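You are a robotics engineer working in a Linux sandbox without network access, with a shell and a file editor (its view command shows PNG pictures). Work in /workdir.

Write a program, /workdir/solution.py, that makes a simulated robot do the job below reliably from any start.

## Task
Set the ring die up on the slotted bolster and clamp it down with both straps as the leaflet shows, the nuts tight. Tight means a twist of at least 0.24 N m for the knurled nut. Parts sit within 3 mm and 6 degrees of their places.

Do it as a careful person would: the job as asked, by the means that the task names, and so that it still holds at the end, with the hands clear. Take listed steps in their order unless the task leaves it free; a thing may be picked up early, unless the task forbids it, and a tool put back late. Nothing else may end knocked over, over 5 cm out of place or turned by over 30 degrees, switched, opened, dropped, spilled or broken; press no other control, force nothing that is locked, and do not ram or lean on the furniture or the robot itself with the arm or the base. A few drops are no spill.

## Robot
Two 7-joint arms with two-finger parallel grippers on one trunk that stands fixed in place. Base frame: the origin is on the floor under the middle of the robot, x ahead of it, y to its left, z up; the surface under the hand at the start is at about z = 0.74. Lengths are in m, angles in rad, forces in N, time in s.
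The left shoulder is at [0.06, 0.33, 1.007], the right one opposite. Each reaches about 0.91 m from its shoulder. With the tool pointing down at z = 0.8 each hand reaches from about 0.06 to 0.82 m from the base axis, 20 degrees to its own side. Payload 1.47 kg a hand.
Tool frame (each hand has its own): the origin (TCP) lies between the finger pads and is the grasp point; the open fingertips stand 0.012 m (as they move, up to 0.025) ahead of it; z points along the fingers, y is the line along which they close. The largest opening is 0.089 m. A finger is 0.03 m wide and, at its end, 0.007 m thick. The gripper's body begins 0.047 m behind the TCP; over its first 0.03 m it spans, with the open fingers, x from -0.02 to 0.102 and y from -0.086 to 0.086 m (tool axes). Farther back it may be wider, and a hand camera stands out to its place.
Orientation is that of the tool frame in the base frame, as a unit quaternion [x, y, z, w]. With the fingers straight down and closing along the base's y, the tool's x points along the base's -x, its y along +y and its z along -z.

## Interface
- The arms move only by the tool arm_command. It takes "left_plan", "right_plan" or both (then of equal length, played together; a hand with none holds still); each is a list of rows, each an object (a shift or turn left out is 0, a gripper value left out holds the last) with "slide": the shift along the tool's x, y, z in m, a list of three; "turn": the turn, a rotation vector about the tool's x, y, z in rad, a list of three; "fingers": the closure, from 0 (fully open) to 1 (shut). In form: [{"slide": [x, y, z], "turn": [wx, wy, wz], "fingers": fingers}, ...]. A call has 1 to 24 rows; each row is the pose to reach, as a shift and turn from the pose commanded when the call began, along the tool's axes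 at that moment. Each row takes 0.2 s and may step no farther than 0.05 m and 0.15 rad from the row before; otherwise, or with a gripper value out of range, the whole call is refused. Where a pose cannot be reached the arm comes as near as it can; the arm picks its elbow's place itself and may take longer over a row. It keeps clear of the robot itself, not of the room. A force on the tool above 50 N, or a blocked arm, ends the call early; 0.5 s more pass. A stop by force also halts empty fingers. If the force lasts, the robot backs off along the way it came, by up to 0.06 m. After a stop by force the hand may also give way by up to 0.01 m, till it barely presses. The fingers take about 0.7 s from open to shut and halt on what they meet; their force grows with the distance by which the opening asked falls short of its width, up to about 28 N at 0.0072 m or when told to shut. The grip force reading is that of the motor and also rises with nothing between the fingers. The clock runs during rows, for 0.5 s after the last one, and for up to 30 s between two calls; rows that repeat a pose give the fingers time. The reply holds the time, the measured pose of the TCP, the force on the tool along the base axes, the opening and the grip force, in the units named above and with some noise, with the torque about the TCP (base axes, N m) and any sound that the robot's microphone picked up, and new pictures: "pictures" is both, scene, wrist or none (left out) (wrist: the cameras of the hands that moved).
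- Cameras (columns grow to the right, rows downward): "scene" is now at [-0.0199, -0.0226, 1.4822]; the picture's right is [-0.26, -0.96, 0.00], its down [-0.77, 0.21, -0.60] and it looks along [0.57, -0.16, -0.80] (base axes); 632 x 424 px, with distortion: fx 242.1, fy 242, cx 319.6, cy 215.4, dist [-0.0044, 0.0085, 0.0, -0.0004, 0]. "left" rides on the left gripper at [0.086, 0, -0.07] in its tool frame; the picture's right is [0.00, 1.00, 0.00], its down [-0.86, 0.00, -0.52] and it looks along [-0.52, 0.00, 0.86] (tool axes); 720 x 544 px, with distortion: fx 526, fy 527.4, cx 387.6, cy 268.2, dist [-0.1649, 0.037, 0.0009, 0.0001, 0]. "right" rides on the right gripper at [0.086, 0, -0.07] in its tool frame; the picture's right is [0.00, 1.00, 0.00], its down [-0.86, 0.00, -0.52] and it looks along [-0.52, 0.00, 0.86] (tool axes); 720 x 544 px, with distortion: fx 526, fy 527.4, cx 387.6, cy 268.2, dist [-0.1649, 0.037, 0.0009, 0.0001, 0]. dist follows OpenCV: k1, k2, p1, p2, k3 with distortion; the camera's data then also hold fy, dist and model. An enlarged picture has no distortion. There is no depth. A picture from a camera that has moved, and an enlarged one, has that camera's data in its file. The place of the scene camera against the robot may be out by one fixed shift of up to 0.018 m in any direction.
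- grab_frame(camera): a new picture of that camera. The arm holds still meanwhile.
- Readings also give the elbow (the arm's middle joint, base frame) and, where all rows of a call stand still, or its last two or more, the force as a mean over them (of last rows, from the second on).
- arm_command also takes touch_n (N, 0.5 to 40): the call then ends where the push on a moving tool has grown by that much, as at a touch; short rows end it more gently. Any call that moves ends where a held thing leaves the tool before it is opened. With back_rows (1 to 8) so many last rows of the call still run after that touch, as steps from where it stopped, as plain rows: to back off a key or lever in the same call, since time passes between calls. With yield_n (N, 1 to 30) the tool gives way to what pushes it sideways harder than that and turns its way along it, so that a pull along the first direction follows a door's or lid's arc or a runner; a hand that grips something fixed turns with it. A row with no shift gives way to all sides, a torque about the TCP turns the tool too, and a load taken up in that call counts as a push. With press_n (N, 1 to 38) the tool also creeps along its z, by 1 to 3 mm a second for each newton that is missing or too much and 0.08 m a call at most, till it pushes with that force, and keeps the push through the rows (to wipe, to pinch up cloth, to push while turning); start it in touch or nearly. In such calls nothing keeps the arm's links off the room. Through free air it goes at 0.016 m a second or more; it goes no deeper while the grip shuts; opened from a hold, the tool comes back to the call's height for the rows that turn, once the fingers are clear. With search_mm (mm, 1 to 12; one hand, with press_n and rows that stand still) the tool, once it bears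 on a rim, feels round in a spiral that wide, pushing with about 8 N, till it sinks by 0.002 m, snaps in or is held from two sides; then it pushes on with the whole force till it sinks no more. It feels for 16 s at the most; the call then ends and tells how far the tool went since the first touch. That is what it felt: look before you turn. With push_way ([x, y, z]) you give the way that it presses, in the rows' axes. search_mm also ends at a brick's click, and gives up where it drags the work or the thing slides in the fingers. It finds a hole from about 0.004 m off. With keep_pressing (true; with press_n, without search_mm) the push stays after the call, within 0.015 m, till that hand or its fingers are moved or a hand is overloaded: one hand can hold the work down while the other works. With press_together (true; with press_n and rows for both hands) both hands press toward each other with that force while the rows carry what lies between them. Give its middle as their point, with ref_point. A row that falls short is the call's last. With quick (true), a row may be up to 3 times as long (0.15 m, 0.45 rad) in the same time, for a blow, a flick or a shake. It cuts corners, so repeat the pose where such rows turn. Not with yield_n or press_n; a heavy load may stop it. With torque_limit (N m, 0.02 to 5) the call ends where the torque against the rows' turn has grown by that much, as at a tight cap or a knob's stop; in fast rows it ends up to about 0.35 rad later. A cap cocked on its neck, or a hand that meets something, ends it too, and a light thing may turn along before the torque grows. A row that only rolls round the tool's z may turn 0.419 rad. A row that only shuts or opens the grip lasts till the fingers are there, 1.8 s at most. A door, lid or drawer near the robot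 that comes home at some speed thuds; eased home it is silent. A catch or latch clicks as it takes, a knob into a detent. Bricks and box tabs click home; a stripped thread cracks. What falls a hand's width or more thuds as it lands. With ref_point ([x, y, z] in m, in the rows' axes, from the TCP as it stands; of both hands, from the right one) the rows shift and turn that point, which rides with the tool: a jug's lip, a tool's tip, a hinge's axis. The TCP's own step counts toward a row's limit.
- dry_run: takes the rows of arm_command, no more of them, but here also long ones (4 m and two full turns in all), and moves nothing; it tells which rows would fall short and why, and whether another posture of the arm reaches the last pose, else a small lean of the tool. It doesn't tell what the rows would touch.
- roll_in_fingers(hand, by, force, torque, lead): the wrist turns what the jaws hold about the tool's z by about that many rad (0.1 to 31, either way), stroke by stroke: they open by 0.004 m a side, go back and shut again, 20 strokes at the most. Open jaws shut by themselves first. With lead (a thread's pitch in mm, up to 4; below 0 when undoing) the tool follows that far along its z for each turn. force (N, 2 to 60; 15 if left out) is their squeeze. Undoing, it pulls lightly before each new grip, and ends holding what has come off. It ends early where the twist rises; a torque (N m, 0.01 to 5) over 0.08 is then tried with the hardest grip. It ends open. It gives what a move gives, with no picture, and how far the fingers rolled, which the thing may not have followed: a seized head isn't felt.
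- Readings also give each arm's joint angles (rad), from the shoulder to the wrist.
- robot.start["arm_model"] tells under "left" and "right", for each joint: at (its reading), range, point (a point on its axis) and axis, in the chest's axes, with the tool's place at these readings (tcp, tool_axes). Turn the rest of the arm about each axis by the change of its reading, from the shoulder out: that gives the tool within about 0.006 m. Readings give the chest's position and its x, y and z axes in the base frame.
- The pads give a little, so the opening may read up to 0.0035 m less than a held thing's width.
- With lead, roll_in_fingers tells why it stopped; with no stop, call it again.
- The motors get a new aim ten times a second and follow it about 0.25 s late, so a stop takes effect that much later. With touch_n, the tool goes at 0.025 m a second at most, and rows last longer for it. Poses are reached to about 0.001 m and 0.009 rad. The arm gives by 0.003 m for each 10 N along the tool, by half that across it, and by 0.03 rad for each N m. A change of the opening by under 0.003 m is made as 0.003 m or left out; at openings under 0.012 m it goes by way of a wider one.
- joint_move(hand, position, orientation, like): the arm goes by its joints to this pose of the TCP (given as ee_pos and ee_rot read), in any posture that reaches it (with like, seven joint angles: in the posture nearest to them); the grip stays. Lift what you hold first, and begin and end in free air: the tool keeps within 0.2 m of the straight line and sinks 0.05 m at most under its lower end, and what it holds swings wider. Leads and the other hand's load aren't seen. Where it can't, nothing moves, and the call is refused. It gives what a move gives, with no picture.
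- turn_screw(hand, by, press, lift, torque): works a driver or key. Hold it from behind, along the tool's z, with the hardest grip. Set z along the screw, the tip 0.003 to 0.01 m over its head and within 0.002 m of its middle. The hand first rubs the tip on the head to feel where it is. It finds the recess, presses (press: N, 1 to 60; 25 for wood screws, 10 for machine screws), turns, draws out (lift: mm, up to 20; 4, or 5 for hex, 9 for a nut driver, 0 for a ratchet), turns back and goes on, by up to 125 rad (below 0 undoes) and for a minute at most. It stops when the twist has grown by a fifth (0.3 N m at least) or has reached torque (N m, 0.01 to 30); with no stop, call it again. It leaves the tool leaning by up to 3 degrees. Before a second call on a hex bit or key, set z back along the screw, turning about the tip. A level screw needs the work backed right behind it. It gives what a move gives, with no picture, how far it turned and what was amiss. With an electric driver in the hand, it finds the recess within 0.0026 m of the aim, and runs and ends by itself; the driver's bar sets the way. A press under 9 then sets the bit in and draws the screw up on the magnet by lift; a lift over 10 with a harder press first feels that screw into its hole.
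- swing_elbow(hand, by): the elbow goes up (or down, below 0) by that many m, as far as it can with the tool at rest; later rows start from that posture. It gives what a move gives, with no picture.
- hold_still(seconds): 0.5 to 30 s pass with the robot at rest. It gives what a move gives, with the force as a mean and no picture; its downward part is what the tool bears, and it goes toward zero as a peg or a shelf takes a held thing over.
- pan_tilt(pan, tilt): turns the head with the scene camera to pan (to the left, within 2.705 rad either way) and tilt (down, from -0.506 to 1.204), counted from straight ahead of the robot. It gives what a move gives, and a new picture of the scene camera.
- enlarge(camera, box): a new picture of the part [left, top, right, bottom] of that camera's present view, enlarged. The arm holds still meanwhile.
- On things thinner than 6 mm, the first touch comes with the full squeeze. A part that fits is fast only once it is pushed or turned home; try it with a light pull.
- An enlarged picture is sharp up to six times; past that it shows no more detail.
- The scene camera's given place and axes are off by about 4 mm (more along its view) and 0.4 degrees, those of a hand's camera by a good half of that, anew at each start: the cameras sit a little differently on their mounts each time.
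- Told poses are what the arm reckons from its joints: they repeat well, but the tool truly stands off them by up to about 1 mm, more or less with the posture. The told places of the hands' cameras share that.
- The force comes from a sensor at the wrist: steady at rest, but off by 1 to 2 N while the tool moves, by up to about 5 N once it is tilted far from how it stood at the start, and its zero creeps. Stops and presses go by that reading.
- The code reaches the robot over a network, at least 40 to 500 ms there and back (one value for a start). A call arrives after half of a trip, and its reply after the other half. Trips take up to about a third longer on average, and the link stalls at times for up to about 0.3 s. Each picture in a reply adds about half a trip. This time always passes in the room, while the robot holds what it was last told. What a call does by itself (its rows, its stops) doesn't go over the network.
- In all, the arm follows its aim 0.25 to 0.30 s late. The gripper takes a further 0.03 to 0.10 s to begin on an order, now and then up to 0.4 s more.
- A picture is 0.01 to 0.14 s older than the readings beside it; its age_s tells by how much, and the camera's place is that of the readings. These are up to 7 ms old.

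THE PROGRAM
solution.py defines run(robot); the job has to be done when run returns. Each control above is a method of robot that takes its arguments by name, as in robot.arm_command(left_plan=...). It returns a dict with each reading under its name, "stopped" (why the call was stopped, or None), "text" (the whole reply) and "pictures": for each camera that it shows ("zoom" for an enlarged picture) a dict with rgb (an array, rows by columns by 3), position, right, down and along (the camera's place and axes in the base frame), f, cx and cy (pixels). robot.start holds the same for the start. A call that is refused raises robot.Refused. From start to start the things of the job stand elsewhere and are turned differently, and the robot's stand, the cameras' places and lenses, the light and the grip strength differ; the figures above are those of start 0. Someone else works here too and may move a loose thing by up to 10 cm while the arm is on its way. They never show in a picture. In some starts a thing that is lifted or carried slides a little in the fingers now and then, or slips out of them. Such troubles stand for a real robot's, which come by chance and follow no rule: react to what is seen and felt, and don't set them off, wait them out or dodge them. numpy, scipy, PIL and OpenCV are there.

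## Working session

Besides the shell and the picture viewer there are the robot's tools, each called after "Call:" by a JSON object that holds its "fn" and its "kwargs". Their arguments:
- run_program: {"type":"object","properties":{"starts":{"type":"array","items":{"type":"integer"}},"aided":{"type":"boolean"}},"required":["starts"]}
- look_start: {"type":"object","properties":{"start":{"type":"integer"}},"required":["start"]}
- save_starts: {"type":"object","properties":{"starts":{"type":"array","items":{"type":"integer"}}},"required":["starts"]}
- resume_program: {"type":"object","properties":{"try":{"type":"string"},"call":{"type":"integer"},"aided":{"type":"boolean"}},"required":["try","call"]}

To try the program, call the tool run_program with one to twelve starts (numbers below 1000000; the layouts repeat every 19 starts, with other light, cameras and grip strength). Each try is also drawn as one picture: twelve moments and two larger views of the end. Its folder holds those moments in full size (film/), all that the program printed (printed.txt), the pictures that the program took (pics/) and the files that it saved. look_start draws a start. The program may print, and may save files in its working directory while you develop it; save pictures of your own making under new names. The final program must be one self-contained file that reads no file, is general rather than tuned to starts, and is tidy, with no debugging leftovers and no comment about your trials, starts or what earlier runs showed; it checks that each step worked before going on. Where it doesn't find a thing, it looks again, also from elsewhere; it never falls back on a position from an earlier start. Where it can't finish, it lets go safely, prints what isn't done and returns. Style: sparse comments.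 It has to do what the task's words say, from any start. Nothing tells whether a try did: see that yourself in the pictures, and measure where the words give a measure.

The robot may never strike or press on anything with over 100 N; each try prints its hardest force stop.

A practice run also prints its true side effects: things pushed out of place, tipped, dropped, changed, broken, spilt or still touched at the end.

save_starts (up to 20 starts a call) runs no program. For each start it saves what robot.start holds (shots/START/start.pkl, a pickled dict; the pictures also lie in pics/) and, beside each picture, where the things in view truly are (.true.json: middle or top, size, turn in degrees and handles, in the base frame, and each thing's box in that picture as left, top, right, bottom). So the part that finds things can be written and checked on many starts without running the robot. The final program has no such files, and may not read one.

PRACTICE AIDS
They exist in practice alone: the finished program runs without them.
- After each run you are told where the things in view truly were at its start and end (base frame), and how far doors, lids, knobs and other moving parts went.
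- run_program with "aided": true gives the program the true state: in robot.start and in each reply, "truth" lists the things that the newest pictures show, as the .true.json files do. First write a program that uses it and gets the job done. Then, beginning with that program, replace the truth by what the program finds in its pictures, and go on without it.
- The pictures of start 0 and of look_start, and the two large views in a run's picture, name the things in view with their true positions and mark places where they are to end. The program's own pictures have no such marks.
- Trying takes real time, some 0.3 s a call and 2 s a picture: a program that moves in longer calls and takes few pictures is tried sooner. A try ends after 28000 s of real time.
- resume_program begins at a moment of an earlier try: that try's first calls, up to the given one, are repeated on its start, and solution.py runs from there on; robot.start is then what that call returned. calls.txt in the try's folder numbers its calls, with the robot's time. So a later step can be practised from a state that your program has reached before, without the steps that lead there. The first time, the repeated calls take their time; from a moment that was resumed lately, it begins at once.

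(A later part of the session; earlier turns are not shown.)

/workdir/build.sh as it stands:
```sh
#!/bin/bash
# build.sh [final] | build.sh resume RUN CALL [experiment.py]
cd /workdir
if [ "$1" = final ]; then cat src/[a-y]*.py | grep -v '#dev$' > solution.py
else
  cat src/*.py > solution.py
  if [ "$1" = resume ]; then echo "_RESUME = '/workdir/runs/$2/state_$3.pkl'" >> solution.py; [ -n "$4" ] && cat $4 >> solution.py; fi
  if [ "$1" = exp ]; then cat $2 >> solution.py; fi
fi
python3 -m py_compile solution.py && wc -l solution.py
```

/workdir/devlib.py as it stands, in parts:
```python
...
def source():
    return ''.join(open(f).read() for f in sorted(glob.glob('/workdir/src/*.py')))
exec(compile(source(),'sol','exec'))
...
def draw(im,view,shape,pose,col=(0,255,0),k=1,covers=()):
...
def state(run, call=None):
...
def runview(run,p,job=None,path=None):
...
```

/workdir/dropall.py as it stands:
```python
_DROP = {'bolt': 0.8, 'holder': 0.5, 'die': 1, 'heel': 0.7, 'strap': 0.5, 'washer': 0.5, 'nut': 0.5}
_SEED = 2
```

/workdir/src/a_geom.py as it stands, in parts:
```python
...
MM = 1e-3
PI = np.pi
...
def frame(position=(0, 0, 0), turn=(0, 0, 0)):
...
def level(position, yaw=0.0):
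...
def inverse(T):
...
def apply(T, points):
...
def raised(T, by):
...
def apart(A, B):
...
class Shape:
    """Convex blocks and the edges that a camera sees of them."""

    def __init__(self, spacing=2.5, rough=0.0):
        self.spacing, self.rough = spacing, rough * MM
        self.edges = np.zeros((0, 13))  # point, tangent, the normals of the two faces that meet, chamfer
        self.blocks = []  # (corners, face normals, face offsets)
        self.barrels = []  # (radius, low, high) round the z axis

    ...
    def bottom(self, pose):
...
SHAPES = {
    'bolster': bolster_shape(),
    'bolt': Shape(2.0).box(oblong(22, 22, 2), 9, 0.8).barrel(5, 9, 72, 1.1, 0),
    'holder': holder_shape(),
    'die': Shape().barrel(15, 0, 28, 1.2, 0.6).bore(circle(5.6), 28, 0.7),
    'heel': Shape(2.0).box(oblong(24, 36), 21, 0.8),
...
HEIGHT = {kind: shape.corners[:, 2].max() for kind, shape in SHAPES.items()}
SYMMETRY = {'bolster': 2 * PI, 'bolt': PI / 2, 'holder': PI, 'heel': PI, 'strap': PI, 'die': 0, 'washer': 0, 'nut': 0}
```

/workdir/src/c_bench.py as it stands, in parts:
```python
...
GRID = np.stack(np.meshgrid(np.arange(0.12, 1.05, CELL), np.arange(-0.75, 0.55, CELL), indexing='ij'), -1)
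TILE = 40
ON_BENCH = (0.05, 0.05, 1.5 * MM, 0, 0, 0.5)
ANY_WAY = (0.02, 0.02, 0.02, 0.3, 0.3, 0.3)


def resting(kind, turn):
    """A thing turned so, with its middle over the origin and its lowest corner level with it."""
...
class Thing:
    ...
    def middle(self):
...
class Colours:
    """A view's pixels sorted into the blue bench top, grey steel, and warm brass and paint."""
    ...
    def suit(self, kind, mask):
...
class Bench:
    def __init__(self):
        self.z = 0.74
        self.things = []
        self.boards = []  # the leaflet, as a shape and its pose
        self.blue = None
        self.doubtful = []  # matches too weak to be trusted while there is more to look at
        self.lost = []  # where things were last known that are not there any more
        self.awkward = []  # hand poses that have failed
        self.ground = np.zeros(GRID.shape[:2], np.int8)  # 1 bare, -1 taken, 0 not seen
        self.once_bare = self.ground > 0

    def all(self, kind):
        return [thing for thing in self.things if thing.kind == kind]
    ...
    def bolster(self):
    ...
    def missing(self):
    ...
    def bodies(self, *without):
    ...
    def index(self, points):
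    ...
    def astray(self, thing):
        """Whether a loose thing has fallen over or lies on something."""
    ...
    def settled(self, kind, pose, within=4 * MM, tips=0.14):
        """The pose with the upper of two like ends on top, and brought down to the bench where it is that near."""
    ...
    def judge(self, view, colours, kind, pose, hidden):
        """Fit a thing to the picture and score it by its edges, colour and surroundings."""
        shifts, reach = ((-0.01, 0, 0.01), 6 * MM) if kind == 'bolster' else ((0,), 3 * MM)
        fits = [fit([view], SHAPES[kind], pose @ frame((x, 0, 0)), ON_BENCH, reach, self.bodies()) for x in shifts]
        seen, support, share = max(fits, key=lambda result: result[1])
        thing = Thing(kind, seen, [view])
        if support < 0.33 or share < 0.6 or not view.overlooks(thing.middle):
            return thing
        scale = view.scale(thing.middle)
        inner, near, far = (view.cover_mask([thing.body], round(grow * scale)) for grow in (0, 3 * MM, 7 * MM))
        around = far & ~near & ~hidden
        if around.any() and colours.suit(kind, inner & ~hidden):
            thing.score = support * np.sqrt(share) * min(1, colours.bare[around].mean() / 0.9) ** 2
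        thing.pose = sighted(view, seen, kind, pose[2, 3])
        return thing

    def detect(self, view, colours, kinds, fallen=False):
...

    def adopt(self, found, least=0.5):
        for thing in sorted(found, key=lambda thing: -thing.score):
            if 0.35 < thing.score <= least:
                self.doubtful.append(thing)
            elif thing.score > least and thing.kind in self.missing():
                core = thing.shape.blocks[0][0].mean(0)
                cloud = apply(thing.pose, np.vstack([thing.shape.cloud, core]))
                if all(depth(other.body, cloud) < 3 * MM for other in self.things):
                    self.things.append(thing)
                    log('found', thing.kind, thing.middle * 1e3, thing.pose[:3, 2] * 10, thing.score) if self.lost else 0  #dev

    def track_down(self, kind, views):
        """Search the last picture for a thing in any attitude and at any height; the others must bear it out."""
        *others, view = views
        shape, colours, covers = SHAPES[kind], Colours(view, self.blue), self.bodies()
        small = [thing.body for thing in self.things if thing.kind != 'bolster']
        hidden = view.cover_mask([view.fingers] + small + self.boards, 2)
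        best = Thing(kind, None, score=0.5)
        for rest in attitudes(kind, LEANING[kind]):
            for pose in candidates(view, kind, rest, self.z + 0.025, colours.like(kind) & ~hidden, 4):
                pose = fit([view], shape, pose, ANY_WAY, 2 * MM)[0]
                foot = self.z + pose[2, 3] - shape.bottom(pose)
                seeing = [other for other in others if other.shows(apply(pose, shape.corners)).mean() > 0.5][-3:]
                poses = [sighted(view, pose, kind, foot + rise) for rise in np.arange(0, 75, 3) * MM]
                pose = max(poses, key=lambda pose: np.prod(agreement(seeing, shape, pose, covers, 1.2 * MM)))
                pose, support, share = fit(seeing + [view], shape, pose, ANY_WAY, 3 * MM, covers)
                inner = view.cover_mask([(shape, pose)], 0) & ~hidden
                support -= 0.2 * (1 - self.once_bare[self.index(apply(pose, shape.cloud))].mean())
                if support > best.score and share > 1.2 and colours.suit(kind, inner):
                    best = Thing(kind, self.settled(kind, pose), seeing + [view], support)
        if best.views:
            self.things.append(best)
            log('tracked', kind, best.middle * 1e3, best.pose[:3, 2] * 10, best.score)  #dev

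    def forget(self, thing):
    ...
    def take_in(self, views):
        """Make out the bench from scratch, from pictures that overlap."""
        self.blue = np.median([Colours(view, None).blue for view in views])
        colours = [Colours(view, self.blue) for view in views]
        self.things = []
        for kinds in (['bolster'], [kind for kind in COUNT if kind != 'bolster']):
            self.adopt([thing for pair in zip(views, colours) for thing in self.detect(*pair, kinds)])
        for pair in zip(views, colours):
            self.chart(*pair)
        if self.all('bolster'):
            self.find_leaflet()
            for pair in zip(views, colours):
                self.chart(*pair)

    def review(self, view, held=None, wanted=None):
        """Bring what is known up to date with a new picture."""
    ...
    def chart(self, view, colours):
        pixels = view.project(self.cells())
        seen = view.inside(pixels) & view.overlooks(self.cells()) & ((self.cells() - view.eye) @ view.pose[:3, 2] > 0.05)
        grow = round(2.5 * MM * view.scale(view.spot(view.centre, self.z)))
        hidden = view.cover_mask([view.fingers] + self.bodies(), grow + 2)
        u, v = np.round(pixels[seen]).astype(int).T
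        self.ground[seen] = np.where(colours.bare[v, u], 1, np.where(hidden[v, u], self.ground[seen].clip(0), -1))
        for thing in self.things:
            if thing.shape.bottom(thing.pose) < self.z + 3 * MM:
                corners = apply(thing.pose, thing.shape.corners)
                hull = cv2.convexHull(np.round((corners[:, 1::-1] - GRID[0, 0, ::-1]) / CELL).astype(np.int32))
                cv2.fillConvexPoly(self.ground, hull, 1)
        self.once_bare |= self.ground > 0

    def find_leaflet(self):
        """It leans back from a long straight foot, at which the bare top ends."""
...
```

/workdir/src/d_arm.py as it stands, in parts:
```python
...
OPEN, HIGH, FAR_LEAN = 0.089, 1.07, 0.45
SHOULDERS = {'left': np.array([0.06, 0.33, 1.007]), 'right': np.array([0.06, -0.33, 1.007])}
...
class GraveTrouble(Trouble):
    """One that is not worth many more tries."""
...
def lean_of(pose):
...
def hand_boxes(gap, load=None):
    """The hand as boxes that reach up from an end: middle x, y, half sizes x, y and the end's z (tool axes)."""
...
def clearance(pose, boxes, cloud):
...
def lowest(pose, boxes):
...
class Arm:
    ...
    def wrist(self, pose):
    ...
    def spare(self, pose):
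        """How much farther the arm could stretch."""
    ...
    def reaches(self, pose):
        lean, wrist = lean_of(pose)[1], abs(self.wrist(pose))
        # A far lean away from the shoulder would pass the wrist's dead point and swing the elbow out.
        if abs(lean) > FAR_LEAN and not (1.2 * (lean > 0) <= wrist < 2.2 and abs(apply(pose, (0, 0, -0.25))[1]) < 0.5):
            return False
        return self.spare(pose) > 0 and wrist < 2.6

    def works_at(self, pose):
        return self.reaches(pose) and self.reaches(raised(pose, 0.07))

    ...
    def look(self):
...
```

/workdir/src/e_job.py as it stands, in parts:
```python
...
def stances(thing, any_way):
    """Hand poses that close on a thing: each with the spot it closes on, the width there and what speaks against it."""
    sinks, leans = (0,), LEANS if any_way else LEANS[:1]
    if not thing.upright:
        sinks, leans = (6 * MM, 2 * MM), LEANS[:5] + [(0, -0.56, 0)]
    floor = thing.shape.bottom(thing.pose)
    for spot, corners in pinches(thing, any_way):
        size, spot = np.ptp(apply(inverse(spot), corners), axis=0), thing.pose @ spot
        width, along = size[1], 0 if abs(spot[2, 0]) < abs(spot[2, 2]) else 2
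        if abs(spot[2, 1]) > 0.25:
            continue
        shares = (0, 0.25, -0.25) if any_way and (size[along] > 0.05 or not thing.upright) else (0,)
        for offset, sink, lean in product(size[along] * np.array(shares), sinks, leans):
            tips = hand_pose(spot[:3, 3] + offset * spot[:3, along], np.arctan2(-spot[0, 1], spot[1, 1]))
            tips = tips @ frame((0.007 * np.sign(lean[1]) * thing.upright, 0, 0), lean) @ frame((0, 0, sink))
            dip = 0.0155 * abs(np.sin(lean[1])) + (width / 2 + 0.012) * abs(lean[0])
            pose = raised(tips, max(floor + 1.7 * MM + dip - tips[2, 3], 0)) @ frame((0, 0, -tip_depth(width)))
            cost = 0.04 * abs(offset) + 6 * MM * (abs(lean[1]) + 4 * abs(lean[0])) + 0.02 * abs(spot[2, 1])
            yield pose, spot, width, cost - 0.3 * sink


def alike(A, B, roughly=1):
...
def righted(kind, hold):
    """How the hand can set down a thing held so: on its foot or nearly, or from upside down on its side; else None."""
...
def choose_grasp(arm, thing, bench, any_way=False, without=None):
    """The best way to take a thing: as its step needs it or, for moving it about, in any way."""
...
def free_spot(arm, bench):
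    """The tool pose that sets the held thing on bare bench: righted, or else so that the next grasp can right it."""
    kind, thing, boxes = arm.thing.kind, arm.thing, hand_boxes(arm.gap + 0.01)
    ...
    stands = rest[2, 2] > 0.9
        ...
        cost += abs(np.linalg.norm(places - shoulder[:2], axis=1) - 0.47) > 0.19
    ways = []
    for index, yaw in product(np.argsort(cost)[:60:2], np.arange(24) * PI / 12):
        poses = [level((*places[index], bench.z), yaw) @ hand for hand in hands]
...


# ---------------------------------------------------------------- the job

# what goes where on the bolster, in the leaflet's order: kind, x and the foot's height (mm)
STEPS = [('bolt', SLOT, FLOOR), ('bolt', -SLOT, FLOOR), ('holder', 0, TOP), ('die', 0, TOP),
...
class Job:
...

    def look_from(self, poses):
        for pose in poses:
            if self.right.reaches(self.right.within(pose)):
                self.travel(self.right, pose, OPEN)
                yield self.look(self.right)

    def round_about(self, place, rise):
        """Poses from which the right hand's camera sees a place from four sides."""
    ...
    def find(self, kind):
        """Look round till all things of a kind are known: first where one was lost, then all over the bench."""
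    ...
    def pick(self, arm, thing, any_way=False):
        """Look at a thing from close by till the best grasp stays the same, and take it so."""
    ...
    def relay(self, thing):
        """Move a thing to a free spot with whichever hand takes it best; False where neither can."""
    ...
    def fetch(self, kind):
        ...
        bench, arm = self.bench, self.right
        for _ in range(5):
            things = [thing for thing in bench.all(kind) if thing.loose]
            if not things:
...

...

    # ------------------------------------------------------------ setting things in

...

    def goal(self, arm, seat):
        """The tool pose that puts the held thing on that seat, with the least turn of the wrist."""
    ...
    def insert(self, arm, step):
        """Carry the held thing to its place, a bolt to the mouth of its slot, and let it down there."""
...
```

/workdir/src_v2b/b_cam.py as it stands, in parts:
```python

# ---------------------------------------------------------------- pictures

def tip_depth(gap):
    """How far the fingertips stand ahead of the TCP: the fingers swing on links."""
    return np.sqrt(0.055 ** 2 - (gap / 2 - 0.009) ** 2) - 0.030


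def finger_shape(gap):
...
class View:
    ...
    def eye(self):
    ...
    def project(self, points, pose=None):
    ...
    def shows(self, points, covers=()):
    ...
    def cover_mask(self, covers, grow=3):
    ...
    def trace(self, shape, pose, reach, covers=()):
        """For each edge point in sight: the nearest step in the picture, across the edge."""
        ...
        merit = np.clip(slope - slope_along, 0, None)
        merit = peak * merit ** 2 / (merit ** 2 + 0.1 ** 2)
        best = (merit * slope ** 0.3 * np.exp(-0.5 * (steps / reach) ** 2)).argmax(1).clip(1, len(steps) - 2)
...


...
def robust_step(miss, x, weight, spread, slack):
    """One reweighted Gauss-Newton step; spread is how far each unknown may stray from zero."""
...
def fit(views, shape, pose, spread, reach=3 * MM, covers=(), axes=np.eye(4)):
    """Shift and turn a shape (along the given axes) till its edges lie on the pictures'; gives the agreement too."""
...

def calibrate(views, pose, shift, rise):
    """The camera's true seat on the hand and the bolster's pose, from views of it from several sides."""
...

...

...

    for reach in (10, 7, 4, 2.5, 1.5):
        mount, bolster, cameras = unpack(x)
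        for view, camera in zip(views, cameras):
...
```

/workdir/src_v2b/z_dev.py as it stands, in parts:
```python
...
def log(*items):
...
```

View /workdir/dbg/a.png

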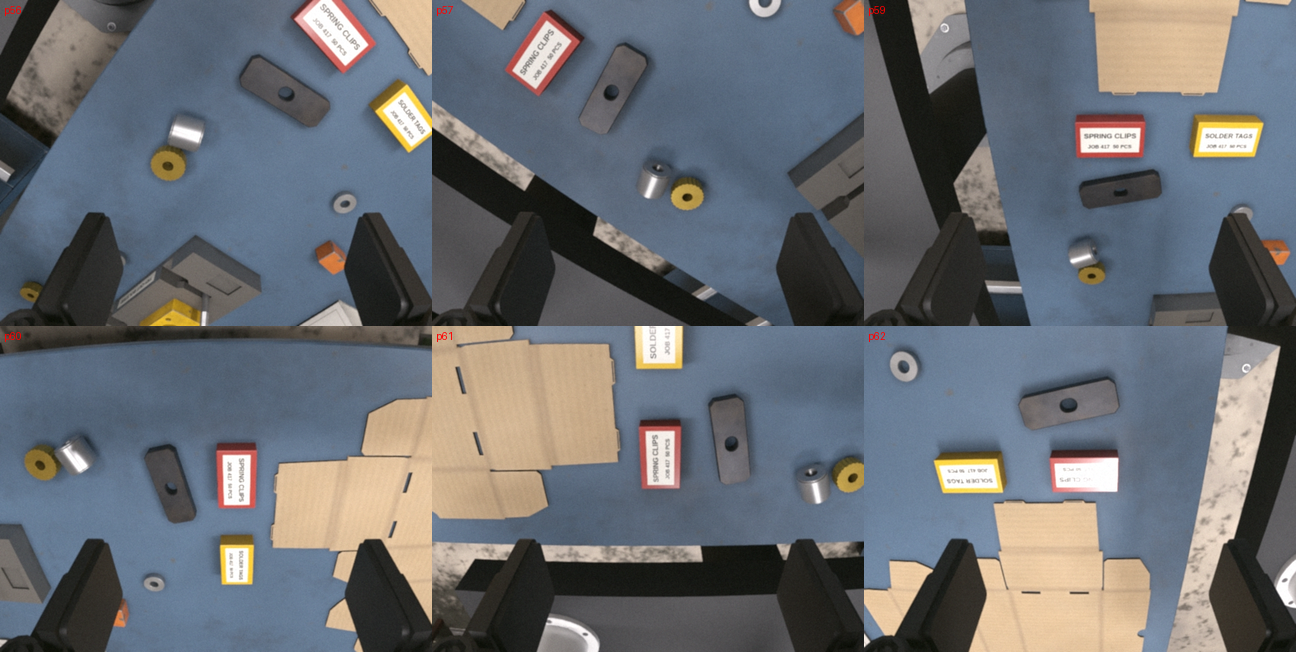

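```bash
cd /workdir && export OMP_NUM_THREADS=1 OPENBLAS_NUM_THREADS=1 && grep -h -E " cal " runs/02[67]_*/log.txt | grep -v left | cut -c1-110; grep -H -E " cal " runs/02[067]_start2/log.txt | cut -c1-130; cat > /tmp/die.py <<'E'
import sys; sys.path.insert(0,'/workdir')
from devlib import *
run='027_start13'; job=state(run,200); b=job.bench
b.things=[t for t in b.things if t.kind!='die']
for p in (56,57,59,60,61):
    v=runview(run,p,job); col=Colours(v,b.blue)
    hidden = v.cover_mask([v.fingers] + b.bodies(), 4)
    found=[t for t in b.detect(v,col,['die'],True) if np.linalg.norm(t.middle[:2]-(.34,.02))<0.02]
    best=max((fit([v],SHAPES['die'],level((.34,.02,b.z),y)@resting('die',(0,PI/2,0)),ON_BENCH,3*MM,b.bodies()) for y in np.arange(0,PI,0.3)),key=lambda r:r[1])
    m=v.cover_mask([(SHAPES['die'],best[0])],0)&~hidden
    print(p,[(round(t.score,2),t.upright) for t in found],'best fit',np.round(best[1:],2),'grey',col.grey[m].mean().round(2),'bare',col.bare[m].mean().round(2),'warm',col.warm[m].mean().round(2))
E
python3 /tmp/die.py
```

```text
20 p6 cal [ 589.  -160.6  740.4] 0.88 [ 1.3  0.1 -2.9] [-0.6  0.1 -0.1]
20 p6 cal [ 489.  -110.1  739.9] 0.88 [ 0.2 -1.4  2.4] [-1.4  3.1  0.9]
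20 p6 cal [ 489.5 -209.1  740.8] 0.80 [-0.5  0.3 -0.1] [ 1.3  1.4 -0.1]
20 p6 cal [ 489.1 -110.3  741.3] 0.86 [-0.9 -0.8  4.3] [-0.8  3.8 -1.2]
20 p6 cal [ 588.7 -110.4  740.6] 0.84 [-0.4  0.7  2.9] [ 0.6  1.6 -1.6]
20 p6 cal [ 589.  -110.   740.2] 0.87 [0.9 2.6 2.4] [-1.9  1.1  1.3]
20 p6 cal [ 538.5 -209.   740.5] 0.86 [ 0.   2.3 -5.1] [-0.8  3.2  0.3]
20 p6 cal [ 589.  -109.2  740.3] 0.89 [-0.6  0.7 -4.4] [-6.2  3.   2.3]
20 p6 cal [ 589.  -160.5  740.5] 0.88 [ 1.2  0.2 -2.8] [-0.7  0.2  0.1]
20 p6 cal [ 489.5 -209.1  740.7] 0.80 [-0.6  0.3 -0.2] [1.3 1.4 0.3]
20 p6 cal [ 489.1 -110.2  741.1] 0.85 [-1.2 -1.   4.4] [-0.6  4.5 -2. ]
20 p6 cal [ 589.1 -113.7  740.5] 0.66 [ 1.  -0.1  0.4] [-1.3  0.6  2.1]
147 p49 cal [ 589.1 -110.1  740.3] 0.87 [1.  2.8 2.3] [-1.6  0.7  1.7]
20 p6 cal [ 538.4 -209.   740.5] 0.87 [ 0.1  2.2 -5.1] [-1.1  2.9  0.7]
20 p6 cal [ 589.  -109.2  740.3] 0.88 [-0.6  0.8 -4.5] [-5.9  3.2  2.5]
runs/020_start2/log.txt:19 p6 cal [ 589.  -110.   740.2] 0.87 [1.1 2.6 2.3] [-1.6  0.9  1.3]
runs/020_start2/log.txt:43 p13 cal left 0.81 [-0.1 -0.6 -2.4] [-2.9 -0.8  0.4]
runs/026_start2/log.txt:20 p6 cal [ 589.  -110.   740.2] 0.87 [0.9 2.6 2.4] [-1.9  1.1  1.3]
runs/026_start2/log.txt:61 p22 cal left 0.85 [-0.4 -0.5 -2.4] [-2.6 -0.5  0.9]
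runs/027_start2/log.txt:20 p6 cal [ 589.1 -113.7  740.5] 0.66 [ 1.  -0.1  0.4] [-1.3  0.6  2.1]
runs/027_start2/log.txt:63 p22 cal left 0.87 [-0.  2. -1.] [-3.6 -1.5  1.4]
runs/027_start2/log.txt:147 p49 cal [ 589.1 -110.1  740.3] 0.87 [1.  2.8 2.3] [-1.6  0.7  1.7]
56 [(0.0, np.True_), (np.float64(0.43), np.False_)] best fit [0.56 1.  ] grey 0.86 bare 0.14 warm 0.0
57 [(0.0, np.True_), (np.float64(0.34), np.False_)] best fit [0.4 1. ] grey 0.66 bare 0.34 warm 0.0
59 [(np.float64(0.36), np.False_)] best fit [0.48 1.  ] grey 0.61 bare 0.39 warm 0.0
60 [(0.0, np.True_), (np.float64(0.38), np.False_)] best fit [0.53 1.  ] grey 0.75 bare 0.25 warm 0.0
61 [(0.0, np.True_), (np.float64(0.4), np.False_)] best fit [0.33 1.  ] grey 0.58 bare 0.42 warm 0.0
```

```bash
cd /workdir && export OMP_NUM_THREADS=1 OPENBLAS_NUM_THREADS=1 && cat > /tmp/die.py <<'E'
import sys; sys.path.insert(0,'/workdir')
from devlib import *
run='027_start13'; job=state(run,200); b=job.bench
b.things=[t for t in b.things if t.kind!='die']
V=[runview(run,p,job) for p in (56,57,59,60,61)]
best=max((fit(V,SHAPES['die'],level((.34,.02,b.z),y)@resting('die',(0,PI/2,0)),ON_BENCH,3*MM,b.bodies()) for y in np.arange(0,2*PI,0.3)),key=lambda r:r[1])
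print(best[1:],apply(best[0],(0,0,0.014)))
top,bot=[],[]
for v in V:
    c=v.project(np.array([.34,.02,0.755])).astype(int); k=3
    im=cv2.resize(v.rgb,None,fx=k,fy=k,interpolation=cv2.INTER_CUBIC)
    crop=lambda im:im[(c[1]-48)*k:(c[1]+48)*k,(c[0]-48)*k:(c[0]+48)*k]
    top.append(crop(im).copy()); bot.append(crop(draw(im,v,SHAPES['die'],best[0],(255,0,0),k)))
cv2.imwrite('dbg/a.png',np.vstack([np.hstack(top),np.hstack(bot)])[...,::-1])
E
python3 /tmp/die.py
```

```text
(np.float64(0.4394104546918998), 5.000000001) [0.33997943 0.02056242 0.75443059]
```

View /workdir/dbg/a.png

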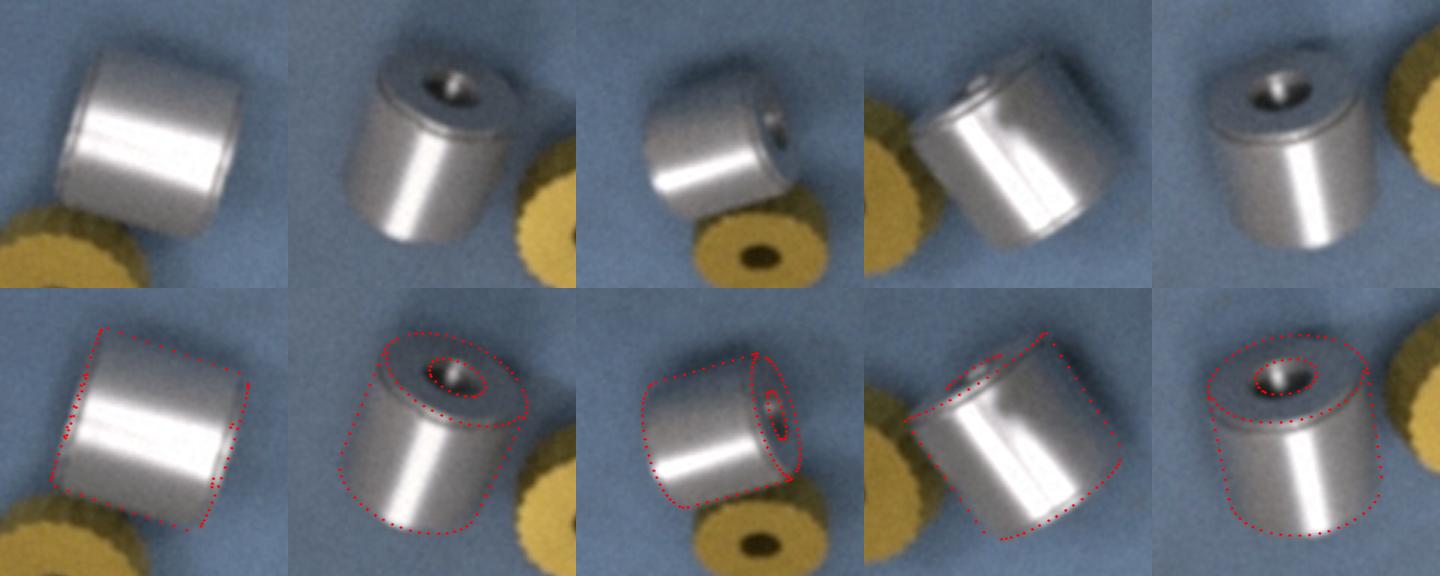

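```bash
cd /workdir && export OMP_NUM_THREADS=1 OPENBLAS_NUM_THREADS=1 && python3 - <<'E'
def sub(path, old, new):
    s=open(path).read(); assert s.count(old)==1,(old,s.count(old)); open(path,'w').write(s.replace(old,new))
sub('src/a_geom.py',"""    def __init__(self, spacing=2.5, rough=0.0):
        self.spacing, self.rough = spacing, rough * MM
""","""    def __init__(self, spacing=2.5, rough=0.0, contrast=0.1):
        self.spacing, self.rough, self.contrast = spacing, rough * MM, contrast
""")
sub('src/b_cam.py',"(merit ** 2 + 0.1 ** 2)","(merit ** 2 + shape.contrast ** 2)")
E
cat > /tmp/die.py <<'E'
import sys; sys.path.insert(0,'/workdir')
from devlib import *
run='027_start13'; job=state(run,200); b=job.bench
for sh,_ in b.boards: sh.contrast=0.1
b.things=[t for t in b.things if t.kind!='die']
print('once bare at carton',b.once_bare[b.index(np.array([[x,.166] for x in np.arange(.32,.42,.006)]))].astype(int))
V={p:runview(run,p,job) for p in (56,57,59,60,61,62,63,64,65,66,67,68,69)}
for c in (0.1,0.06,0.04,0.025):
    SHAPES['die'].contrast=c; tr,fa=[],[]
    for p,v in V.items():
        found=b.detect(v,Colours(v,b.blue),['die'],True)
        near=[np.linalg.norm(t.middle[:2]-(.34,.02))<0.02 for t in found]
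        tr.append(max([t.score for t,n in zip(found,near) if n and not t.upright] or [0])); fa.append(max([t.score for t,n in zip(found,near) if not n or t.upright] or [0]))
    print(c,'true',np.round(tr,2),'false',np.round(max(fa),2))
for c in (0.1,0.04):
  SHAPES['die'].contrast=c
  for ps in ((56,57),(59,60),(59,60,61),(59,60,61,62),(66,67,68,69)):
    n=len(b.things); b.track_down('die',[V[p] for p in ps])
    print(c,ps,[(np.round(t.middle*1e3),round(t.score,2)) for t in b.things[n:]]); del b.things[n:]
E
python3 /tmp/die.py
```

```text
once bare at carton [1 1 0 0 0 0 0 0 0 0 0 0 0 0 1 1 1]
0.1 true [0.43 0.34 0.36 0.38 0.4  0.   0.   0.   0.37 0.21 0.48 0.   0.  ] false 0.35
0.06 true [0.54 0.42 0.41 0.45 0.49 0.   0.   0.   0.4  0.22 0.51 0.   0.  ] false 0.42
0.04 true [0.57 0.45 0.42 0.49 0.5  0.   0.   0.   0.42 0.23 0.59 0.   0.  ] false 0.45
0.025 true [0.58 0.47 0.42 0.58 0.49 0.   0.   0.   0.42 0.25 0.57 0.   0.  ] false 0.45
0.1 (56, 57) [(array([356., 167., 762.]), np.float64(0.56))]
0.1 (59, 60) []
0.1 (59, 60, 61) []
0.1 (59, 60, 61, 62) []
0.1 (66, 67, 68, 69) [(array([ 536., -185.,  767.]), np.float64(0.53))]
0.04 (56, 57) [(array([451., -85., 786.]), np.float64(0.57))]
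0.04 (59, 60) []
0.04 (59, 60, 61) []
0.04 (59, 60, 61, 62) []
0.04 (66, 67, 68, 69) []
```

```bash
cd /workdir && export OMP_NUM_THREADS=1 OPENBLAS_NUM_THREADS=1 && cat > /tmp/g.py <<'E'
import sys; sys.path.insert(0,'/workdir')
from devlib import *
ims=[]
for run in ('027_start2','027_start13','027_start0','027_start9','027_start3','027_start17'):
    b=state(run).bench
    im=np.zeros((*b.ground.shape,3),np.uint8)+128
    im[b.ground>0]=(200,120,60); im[b.ground<0]=(0,0,0); im[(b.ground<=0)&b.once_bare]=(0,0,255)
    for t in b.things: im[b.index(apply(t.pose,t.shape.cloud))]=(0,255,255)
    im=np.ascontiguousarray(im[::-1,::-1]); cv2.putText(im,run,(3,12),0,0.45,(255,255,255)); ims.append(im)
cv2.imwrite('dbg/a.png',np.vstack([np.hstack(ims[:3]),np.hstack(ims[3:])]))
E
python3 /tmp/g.py
```

```text
(no output)
```

View /workdir/dbg/a.png

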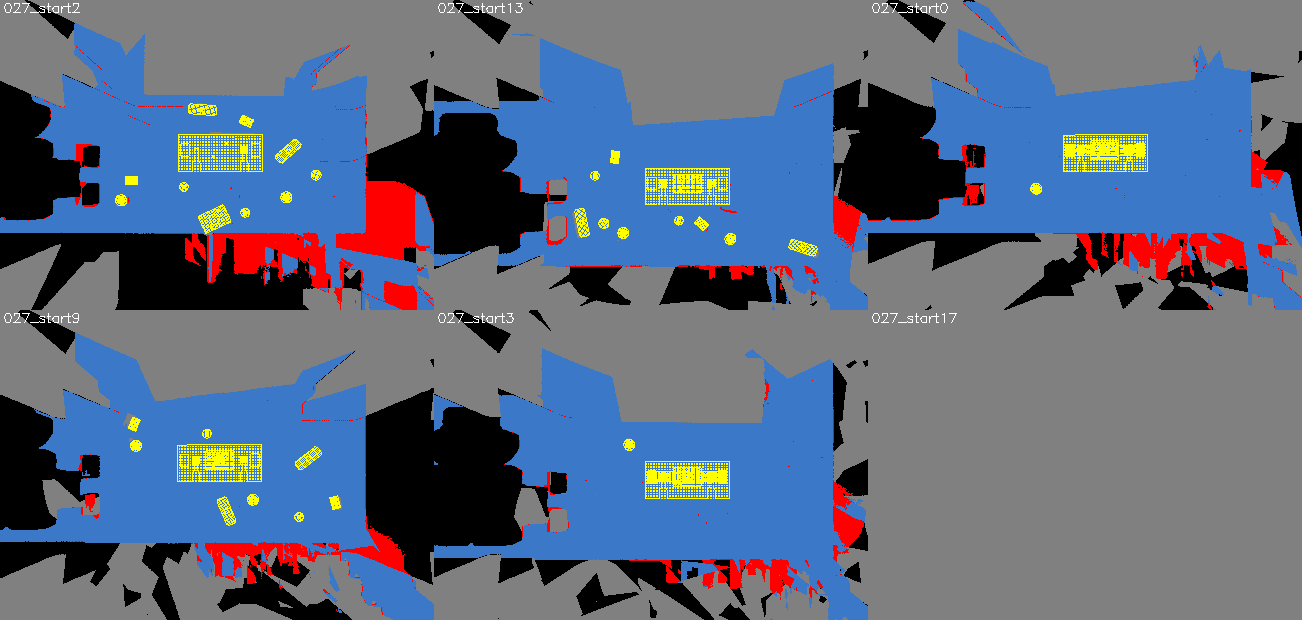

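```bash
cd /workdir && export OMP_NUM_THREADS=1 OPENBLAS_NUM_THREADS=1 && python3 pp.py 027_start9 dbg/a.png 3 0.6 63 64 65 && cat > /tmp/r17.py <<'E'
import sys; sys.path.insert(0,'/workdir')
from devlib import *
run='027_start17'; job=state(run,30); b=job.bench; arm=job.right
for sh,_ in b.boards: sh.contrast=0.1
b.things=[t for t in b.things if not (t.kind=='bolt' and t.pose[1,3]>0.1)]
v=runview(run,17,job); b.review(v)
t=[t for t in b.all('bolt') if not t.upright][0]; print(t.middle,t.pose[:3,2])
cloud,clutter=b.cloud(t),b.clutter()
for pose,spot,width,cost in stances(t,True):
    rest=righted('bolt',inverse(pose)@t.pose)
    if rest is not None: print(np.round([lean_of(pose)[1],arm.wrist(pose),width*1e3,arm.spare(pose)*1e3,arm.spare(raised(pose,.07))*1e3,clearance(pose,hand_boxes(width+.008),cloud)*1e3,clearance(pose,hand_boxes(width+.008),clutter)*1e3,lowest(rest@inverse(t.pose)@pose,hand_boxes(width+.008))*1e3],2),arm.works_at(pose))
g=choose_grasp(arm,t,b,True); print(g.merit,g.room,lean_of(g.pose),arm.wrist(g.pose))
E
python3 /tmp/r17.py | tail -12
```

```text
[ -0.56  -0.02   9.97 -53.35 -58.26  20.96  27.98  29.79] False
[ -0.56  -0.02   9.97 -66.9  -71.71  20.94  24.05  43.29] False
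[ -0.56  -0.02   9.97 -69.02 -73.82  20.97  22.25  45.4 ] False
[ -0.56  -0.02   9.97 -35.55 -40.59  24.06  29.12  12.07] False
[ -0.56  -0.02   9.97 -37.68 -42.7   23.01  27.32  14.19] False
[ -0.56  -0.02  22.   -10.98 -16.22  24.3   18.54 -12.26] False
[ -0.56  -0.02  22.   -13.11 -18.32  24.12  19.67 -10.14] False
[ -0.56  -0.02  22.   -13.22 -18.44  24.18  19.73 -10.03] False
[ -0.56  -0.02  22.   -15.35 -20.54  24.15  20.86  -7.91] False
[ -0.56  -0.02  22.    -8.74 -13.99  24.42  17.35 -14.49] False
[ -0.56  -0.02  22.   -10.87 -16.1   24.24  18.48 -12.37] False
0.008276921134800363 0.006000000000000002 [ 0. -0.  0.] -0.02041159331057152
```

View /workdir/dbg/a.png

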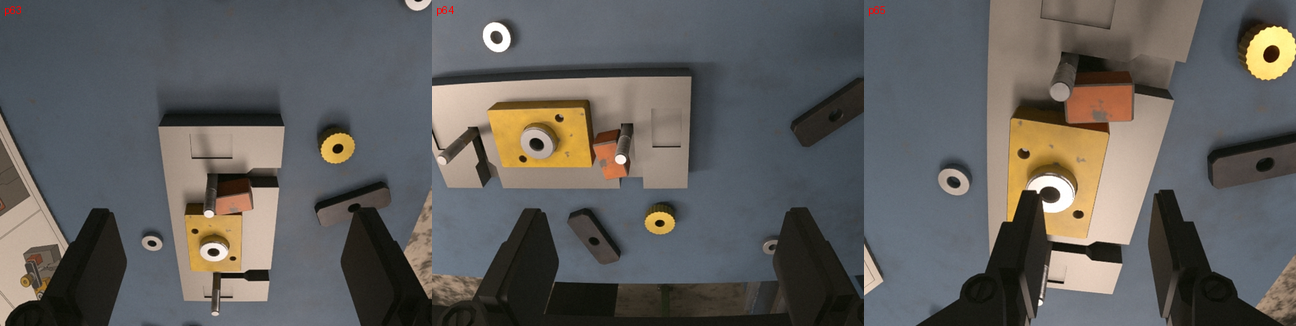

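```bash
cd /workdir && cat > /tmp/ed.py <<'E'
def sub(path, old, new, count=1):
    s=open(path).read()
    assert s.count(old)>=1 and (count!=1 or s.count(old)==1), (path, old, s.count(old))
    open(path,'w').write(s.replace(old,new))
def between(path, start, end, new):
    s=open(path).read(); a=s.index(start); b=s.index(end,a)
    open(path,'w').write(s[:a]+new+s[b:])
A,B,C,D,E=('/workdir/src/'+f for f in ('a_geom.py','b_cam.py','c_bench.py','d_arm.py','e_job.py'))
E
python3 - <<'E'
exec(open('/tmp/ed.py').read())
sub(A,"'die': Shape().barrel","'die': Shape(contrast=0.05).barrel")

sub(B,"def calibrate(views, pose, shift, rise):",'''def fit_bolster(view, pose, covers=()):
    """From several starts, as its slots and pockets give many like edges side by side."""
    fits = [fit([view], SHAPES['bolster'], pose @ frame((x, 0, 0)), ON_BENCH, 6 * MM, covers) for x in (-0.01, 0, 0.01)]
    return max(fits, key=lambda result: result[1])


def calibrate(views, pose, shift, rise):''')
sub(B,"""    for reach in (10, 7, 4, 2.5, 1.5):
""","""    traces = [view.trace(SHAPES['bolster'], fit_bolster(view, pose)[0], 2.5) for view in views]
    for slack in (40, 20, 10, 5):
        x = robust_step(miss, x, np.concatenate([t.weight for t in traces]), spread, slack)
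    for reach in (7, 4, 2.5, 1.5):
""")
sub(C,"ON_BENCH = (0.05, 0.05, 1.5 * MM, 0, 0, 0.5)\nANY_WAY = (0.02, 0.02, 0.02, 0.3, 0.3, 0.3)\n","")
sub(B,"# ---------------------------------------------------------------- pictures\n","""# ---------------------------------------------------------------- pictures

# how far a fit may shift and turn a thing
ON_BENCH = (0.05, 0.05, 1.5 * MM, 0, 0, 0.5)
ANY_WAY = (0.02, 0.02, 0.02, 0.3, 0.3, 0.3)

""")
between(C,"        shifts, reach = ((-0.01","        thing = Thing(kind, seen, [view])","""        seen, support, share = fit_bolster(view, pose, self.bodies()) if kind == 'bolster' else \\
            fit([view], SHAPES[kind], pose, ON_BENCH, 3 * MM, self.bodies())
""")
sub(C,"        self.once_bare = self.ground > 0\n","        self.once_bare = self.ground > 0\n        self.beyond = self.ground < 0  # past the bench's edges\n")
between(C,"    def adopt(self, found, least=0.5):","                core = ",'''    def likely(self, thing):
        """Whether a thing lies where the bench has been seen bare, and so is not some carton or fitting."""
        return self.once_bare[self.index(apply(thing.pose, thing.shape.cloud))].mean() > 0.6

    def adopt(self, found, least=0.5):
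        """Take on the good matches, and the fair ones that an earlier picture bears out."""
        for thing in sorted(found, key=lambda thing: -thing.score):
            again = any(other.kind == thing.kind and other.views != thing.views and apart(other.pose, thing.pose) < 0.03
                        and np.linalg.norm(other.middle - thing.middle) < 6 * MM for other in self.doubtful)
            if thing.score <= (0.35 if again and self.likely(thing) else least):
                self.doubtful += [thing] * bool(thing.score > 0.35 and not self.beyond[self.index(thing.middle[None])])
            elif thing.kind in self.missing():
''')
sub(C," and apart(other.pose, thing.pose) < 0.03\n                        and np","\n                        and np")
sub(C,"""                support -= 0.2 * (1 - self.once_bare[self.index(apply(pose, shape.cloud))].mean())
                if support > best.score and share > 1.2 and colours.suit(kind, inner):
                    best = Thing(kind, self.settled(kind, pose), seeing + [view], support)
""","""                thing = Thing(kind, self.settled(kind, pose), seeing + [view], support)
                if support > best.score and share > 1.2 and colours.suit(kind, inner) and self.likely(thing):
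                    best = thing
""")
sub(C,"            self.find_leaflet()\n","            self.find_edges()\n            self.find_leaflet()\n")
sub(C,"        self.once_bare |= self.ground > 0\n",'''        self.ground[self.beyond] = -1
        self.once_bare = self.once_bare & ~self.beyond | (self.ground > 0)

    def find_edges(self):
        """The top ends, toward the robot and on its right, at the first line of cells that is largely not bare."""
        (row,), (column,) = self.index(self.bolster.middle[None])
        votes = np.where(self.ground < 0, -2, self.ground)
        near = np.flatnonzero(votes[:row, column - 80:column + 80].sum(1) < 0).max(initial=0)
        right = np.flatnonzero(votes[near:row + 50, :column].sum(0) < 0).max(initial=0)
        self.beyond[:] = True
        self.beyond[near:, right:] = False
''')

between(D,"        lean, wrist = lean_of(pose)[1], abs(self.wrist(pose))","    def works_at",'''        lean, wrist, back = lean_of(pose)[1], abs(self.wrist(pose)), apply(pose, (0, 0, -0.25))
        # A far lean away from the shoulder would pass the wrist's dead point and swing the elbow out.
        if abs(lean) > FAR_LEAN and not (1.2 * (lean > 0) <= wrist < 2.2 and abs(back[1]) < 0.5):
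            return False
        return self.spare(pose) > 0 and wrist < 2.6 and np.linalg.norm((back - self.shoulder)[:2]) > 0.185

''')

sub(E,"""    floor = thing.shape.bottom(thing.pose)
    for spot""","""    if any_way and (thing.upright or SYMMETRY[thing.kind] == PI):  # straight sides may be held by their tops
        sinks += (-0.3 * HEIGHT[thing.kind],)
    floor = thing.shape.bottom(thing.pose)
    for spot""")
between(E,"    ways = []\n    for index, yaw in product(np.argsort","\n\n# ---------------------------------------------------------------- the job",'''    least, best = np.inf, None
    for index, yaw in product(np.argsort(cost)[:600:2], np.arange(24) * PI / 12):
        if cost[index] > least - 0.04:
            break
        poses = [level((*places[index], bench.z), yaw) @ hand for hand in hands]
        tight = [max(0.012 - clearance(pose, boxes, cloud), 0) if arm.works_at(pose) else 1 for pose in poses]
        total = cost[index] + 0.02 * abs(arm.wrist(poses[0]) - arm.wrist(arm.aim)) + 50 * tight[0] + 20 * sum(tight[1:])
        total += 0.3 * sum(alike(poses[0], other, 3) for other in bench.awkward)
        if total < least:
            least, best = total, poses[0]
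    return best
''')
between(E,"        for _ in range(5):\n            things = ","    # ------------------------------------------------------------ setting things in",'''        for turn in range(6):
            things = [thing for thing in bench.all(kind) if thing.loose]
            if not things:
                raise GraveTrouble(f'no {kind} was found')
            thing = max(things, key=lambda thing: 1 if bench.astray(thing) else choose_grasp(arm, thing, bench).merit)
            if not bench.astray(thing) and choose_grasp(arm, thing, bench).room > 2 * MM:
                return self.pick(arm, thing)
            if not (self.relay(thing) or any(self.relay(other) for other in self.in_the_way(thing))):
                next(self.look_from(self.round_about(thing.middle, 0.12)[turn % 4:], thing), None)
            self.find(kind)
        raise GraveTrouble(f'the {kind} cannot be taken')

    def in_the_way(self, thing):
        """The loose things that hem that one in, first those whose going helps most."""
        def ease(without):
            return max(choose_grasp(arm, thing, self.bench, True, without).merit for arm in (self.right, self.left))

        now = ease(None)
        gains = {other: ease(other) - now + MM * (apart(other.pose, thing.pose) < 0.055) for other in self.bench.things
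                 if other.loose and other is not thing and apart(other.pose, thing.pose) < 0.12}
        return [other for other in sorted(gains, key=gains.get, reverse=True) if gains[other] > 0.5 * MM]

''')
sub(E,"""    def look_from(self, poses):
""","""    def look_from(self, poses, wanted=None):
""")
sub(E,"                yield self.look(self.right)\n","                yield self.look(self.right, wanted)\n")
E
./build.sh
cat >> devlib.py <<'E'
_state = state
def state(run, call=None):
    job=_state(run,call); b=job.bench
    for sh,_ in b.boards: sh.contrast=0.1
    for t in b.things+b.lost:
        for v in t.views: v.fingers[0].contrast=0.1
    if not hasattr(b,'awkward'): b.awkward=[]
    if not hasattr(b,'once_bare'): b.once_bare=b.ground>0
    if not hasattr(b,'beyond'): b.beyond=b.ground>5
    return job
E
cat > /tmp/cal.py <<'E'
import sys; sys.path.insert(0,'/workdir')
from devlib import *
from multiprocessing import Pool
def one(run):
    ref=[l for l in open(f'runs/{run}/log.txt') if ' cal [' in l][-1]
    xyz=np.array(re.findall(r'\[([^\]]*)\]',ref)[0].split(),float)*MM
    rng=np.random.default_rng(1); out=[]
    class J: left=right=type('A',(),{'mount':np.eye(4)})
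    for k in range(3):
        V=[runview(run,p,J) for p in range(1,7)]
        pose=level(xyz+(*rng.uniform(-6,6,2)*MM,0),-PI/2+rng.uniform(-.01,.01)); pose[2,3]=0.74
        V=[v for v in V if v.shows(apply(pose,SHAPES['bolster'].corners)).mean()>0.5]
        m,b,s=calibrate(V,pose,0.01,0.01); out.append((np.linalg.norm(b[:2,3]-xyz[:2])*1e3,s))
    return run,np.round(np.max(out,0)[0],1),np.round(np.min(out,0)[1],2)
runs=[os.path.basename(d) for d in sorted(glob.glob('runs/020_*')+glob.glob('runs/027_*')+glob.glob('runs/018_*'))]
with Pool(4) as p: print(' '.join(f'{r}:{e}/{s}' for r,e,s in p.map(one,runs)))
E
export OMP_NUM_THREADS=1 OPENBLAS_NUM_THREADS=1; time python3 /tmp/cal.py
```

```text
1732 solution.py
018_start0:0.0/0.89 018_start3:0.1/0.87 018_start4:0.0/0.83 018_start5:0.0/0.82 020_start10:0.1/0.88 020_start11:0.1/0.85 020_start12:0.1/0.86 020_start13:0.0/0.8 020_start14:0.0/0.88 020_start15:0.0/0.83 020_start18:0.0/0.84 020_start2:0.0/0.87 020_start6:0.0/0.88 020_start7:0.1/0.82 020_start8:0.1/0.85 020_start9:0.0/0.88 027_start0:0.1/0.88 027_start13:0.0/0.8 027_start17:0.1/0.85 027_start2:0.0/0.87 027_start3:0.0/0.87 027_start9:0.0/0.88
real	0m17.224s
user	0m32.065s
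sys	0m0.858s
```

```bash
cd /workdir && export OMP_NUM_THREADS=1 OPENBLAS_NUM_THREADS=1 && cat > /tmp/edge.py <<'E'
import sys; sys.path.insert(0,'/workdir')
from devlib import *
from multiprocessing import Pool
def one(run):
    class J: left=right=type('A',(),{'mount':np.eye(4)})
    b=Bench(); b.take_in([runview(run,p,J) for p in range(1,5)])
    ok=np.argwhere(~b.beyond).min(0); e=GRID[tuple(ok)]-b.bolster.middle[:2]
    d=min(np.linalg.norm(t.middle[:2]-SHOULDERS['right'][:2]) for t in b.things)
    return f'{run[9:]}: edge {e[0]:.3f} {e[1]:.3f} nearest {d:.2f} {b.missing() or ""}'
runs=[os.path.basename(d) for d in sorted(glob.glob('runs/020_*')+glob.glob('runs/018_*'))]+['023_start1','023_start16','027_start17']
with Pool(4) as p: print(' | '.join(p.map(one,runs)))
E
python3 /tmp/edge.py; cat > /tmp/r9.py <<'E'
import sys; sys.path.insert(0,'/workdir')
from devlib import *
import time
run='027_start17'; job=state(run,30); b=job.bench; arm=job.right
b.things=[t for t in b.things if not (t.kind=='bolt' and t.pose[1,3]>0.1)]
b.review(runview(run,17,job)); t=[t for t in b.all('bolt') if not t.upright][0]
for n in range(2):
    g=choose_grasp(arm,t,b,True); arm.thing,arm.hold,arm.gap,arm.aim=t,inverse(g.pose)@t.pose,g.width,g.pose
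    t0=time.time(); goal=free_spot(arm,b); t.pose=goal@arm.hold; print(lean_of(g.pose)[1],goal[:3,3],lean_of(goal)[1],time.time()-t0)
run='027_start9'; job=state(run,239); b=job.bench; arm=job.right
b.things=[t for t in b.things if not (t.kind=='heel' and t.pose[1,3]<0)]
V=[runview(run,p,job) for p in (63,64,65)]; b.track_down('heel',V); t=b.things[-1]
g=choose_grasp(arm,t,b,True); print(t.middle,t.score,g.room,g.width,lean_of(g.pose),apply(g.pose,(0,0,tip_depth(g.width))),[o.kind for o in job.in_the_way(t)])
run='027_start13'; job=state(run,200); b=job.bench
b.forget(b.all('die')[0])
for p in (56,57,59):
    b.review(runview(run,p,job)); print(p,[(t.middle,t.score) for t in b.all('die')])
E
python3 /tmp/r9.py
```

```text
0: edge -0.239 -0.439 nearest 0.35  | 3: edge -0.233 -0.430 nearest 0.31  | 4: edge -0.240 -0.438 nearest 0.37  | 5: edge -0.240 -0.439 nearest 0.37 ['bolt'] | 10: edge -0.242 -0.443 nearest 0.28  | 11: edge -0.241 -0.436 nearest 0.39  | 12: edge -0.242 -0.438 nearest 0.33  | 13: edge -0.241 -0.440 nearest 0.27  | 14: edge -0.240 -0.438 nearest 0.34  | 15: edge -0.241 -0.439 nearest 0.29 ['heel'] | 18: edge -0.241 -0.438 nearest 0.39  | 2: edge -0.242 -0.429 nearest 0.32  | 6: edge -0.242 -0.440 nearest 0.37  | 7: edge -0.244 -0.440 nearest 0.25 ['heel'] | 8: edge -0.246 -0.440 nearest 0.37  | 9: edge -0.238 -0.425 nearest 0.37  | 1: edge -0.232 -0.441 nearest 0.33  | 16: edge -0.241 -0.432 nearest 0.29  | 17: edge -0.244 -0.444 nearest 0.27 
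-1.0625601044558432e-32 [ 0.49835586 -0.44627622  0.77034088] -1.0066102292218116e-16 0.022248029708862305
-0.5599999999999999 [ 0.516      -0.40170078  0.79274463] 1.1057963267948967 0.009058713912963867
[ 0.57929636 -0.16775222  0.77974159] 0.7380086189533972 0.004208393140905908 0.036000000000000004 [ 0.   -0.56 -0.  ] [ 0.58001511 -0.17102059  0.7850793 ] []
56 [(array([0.33828718, 0.0243611 , 0.7556719 ]), np.float64(0.532923559990366))]
57 [(array([0.33828718, 0.0243611 , 0.7556719 ]), np.float64(0.532923559990366))]
59 [(array([0.33828718, 0.0243611 , 0.7556719 ]), np.float64(0.532923559990366))]
```

```bash
cd /workdir && sed -i 's/_SEED = 2/_SEED = 3/' dropall.py && ./build.sh exp dropall.py && cp -r src src_v2c
```

```text
1734 solution.py
```

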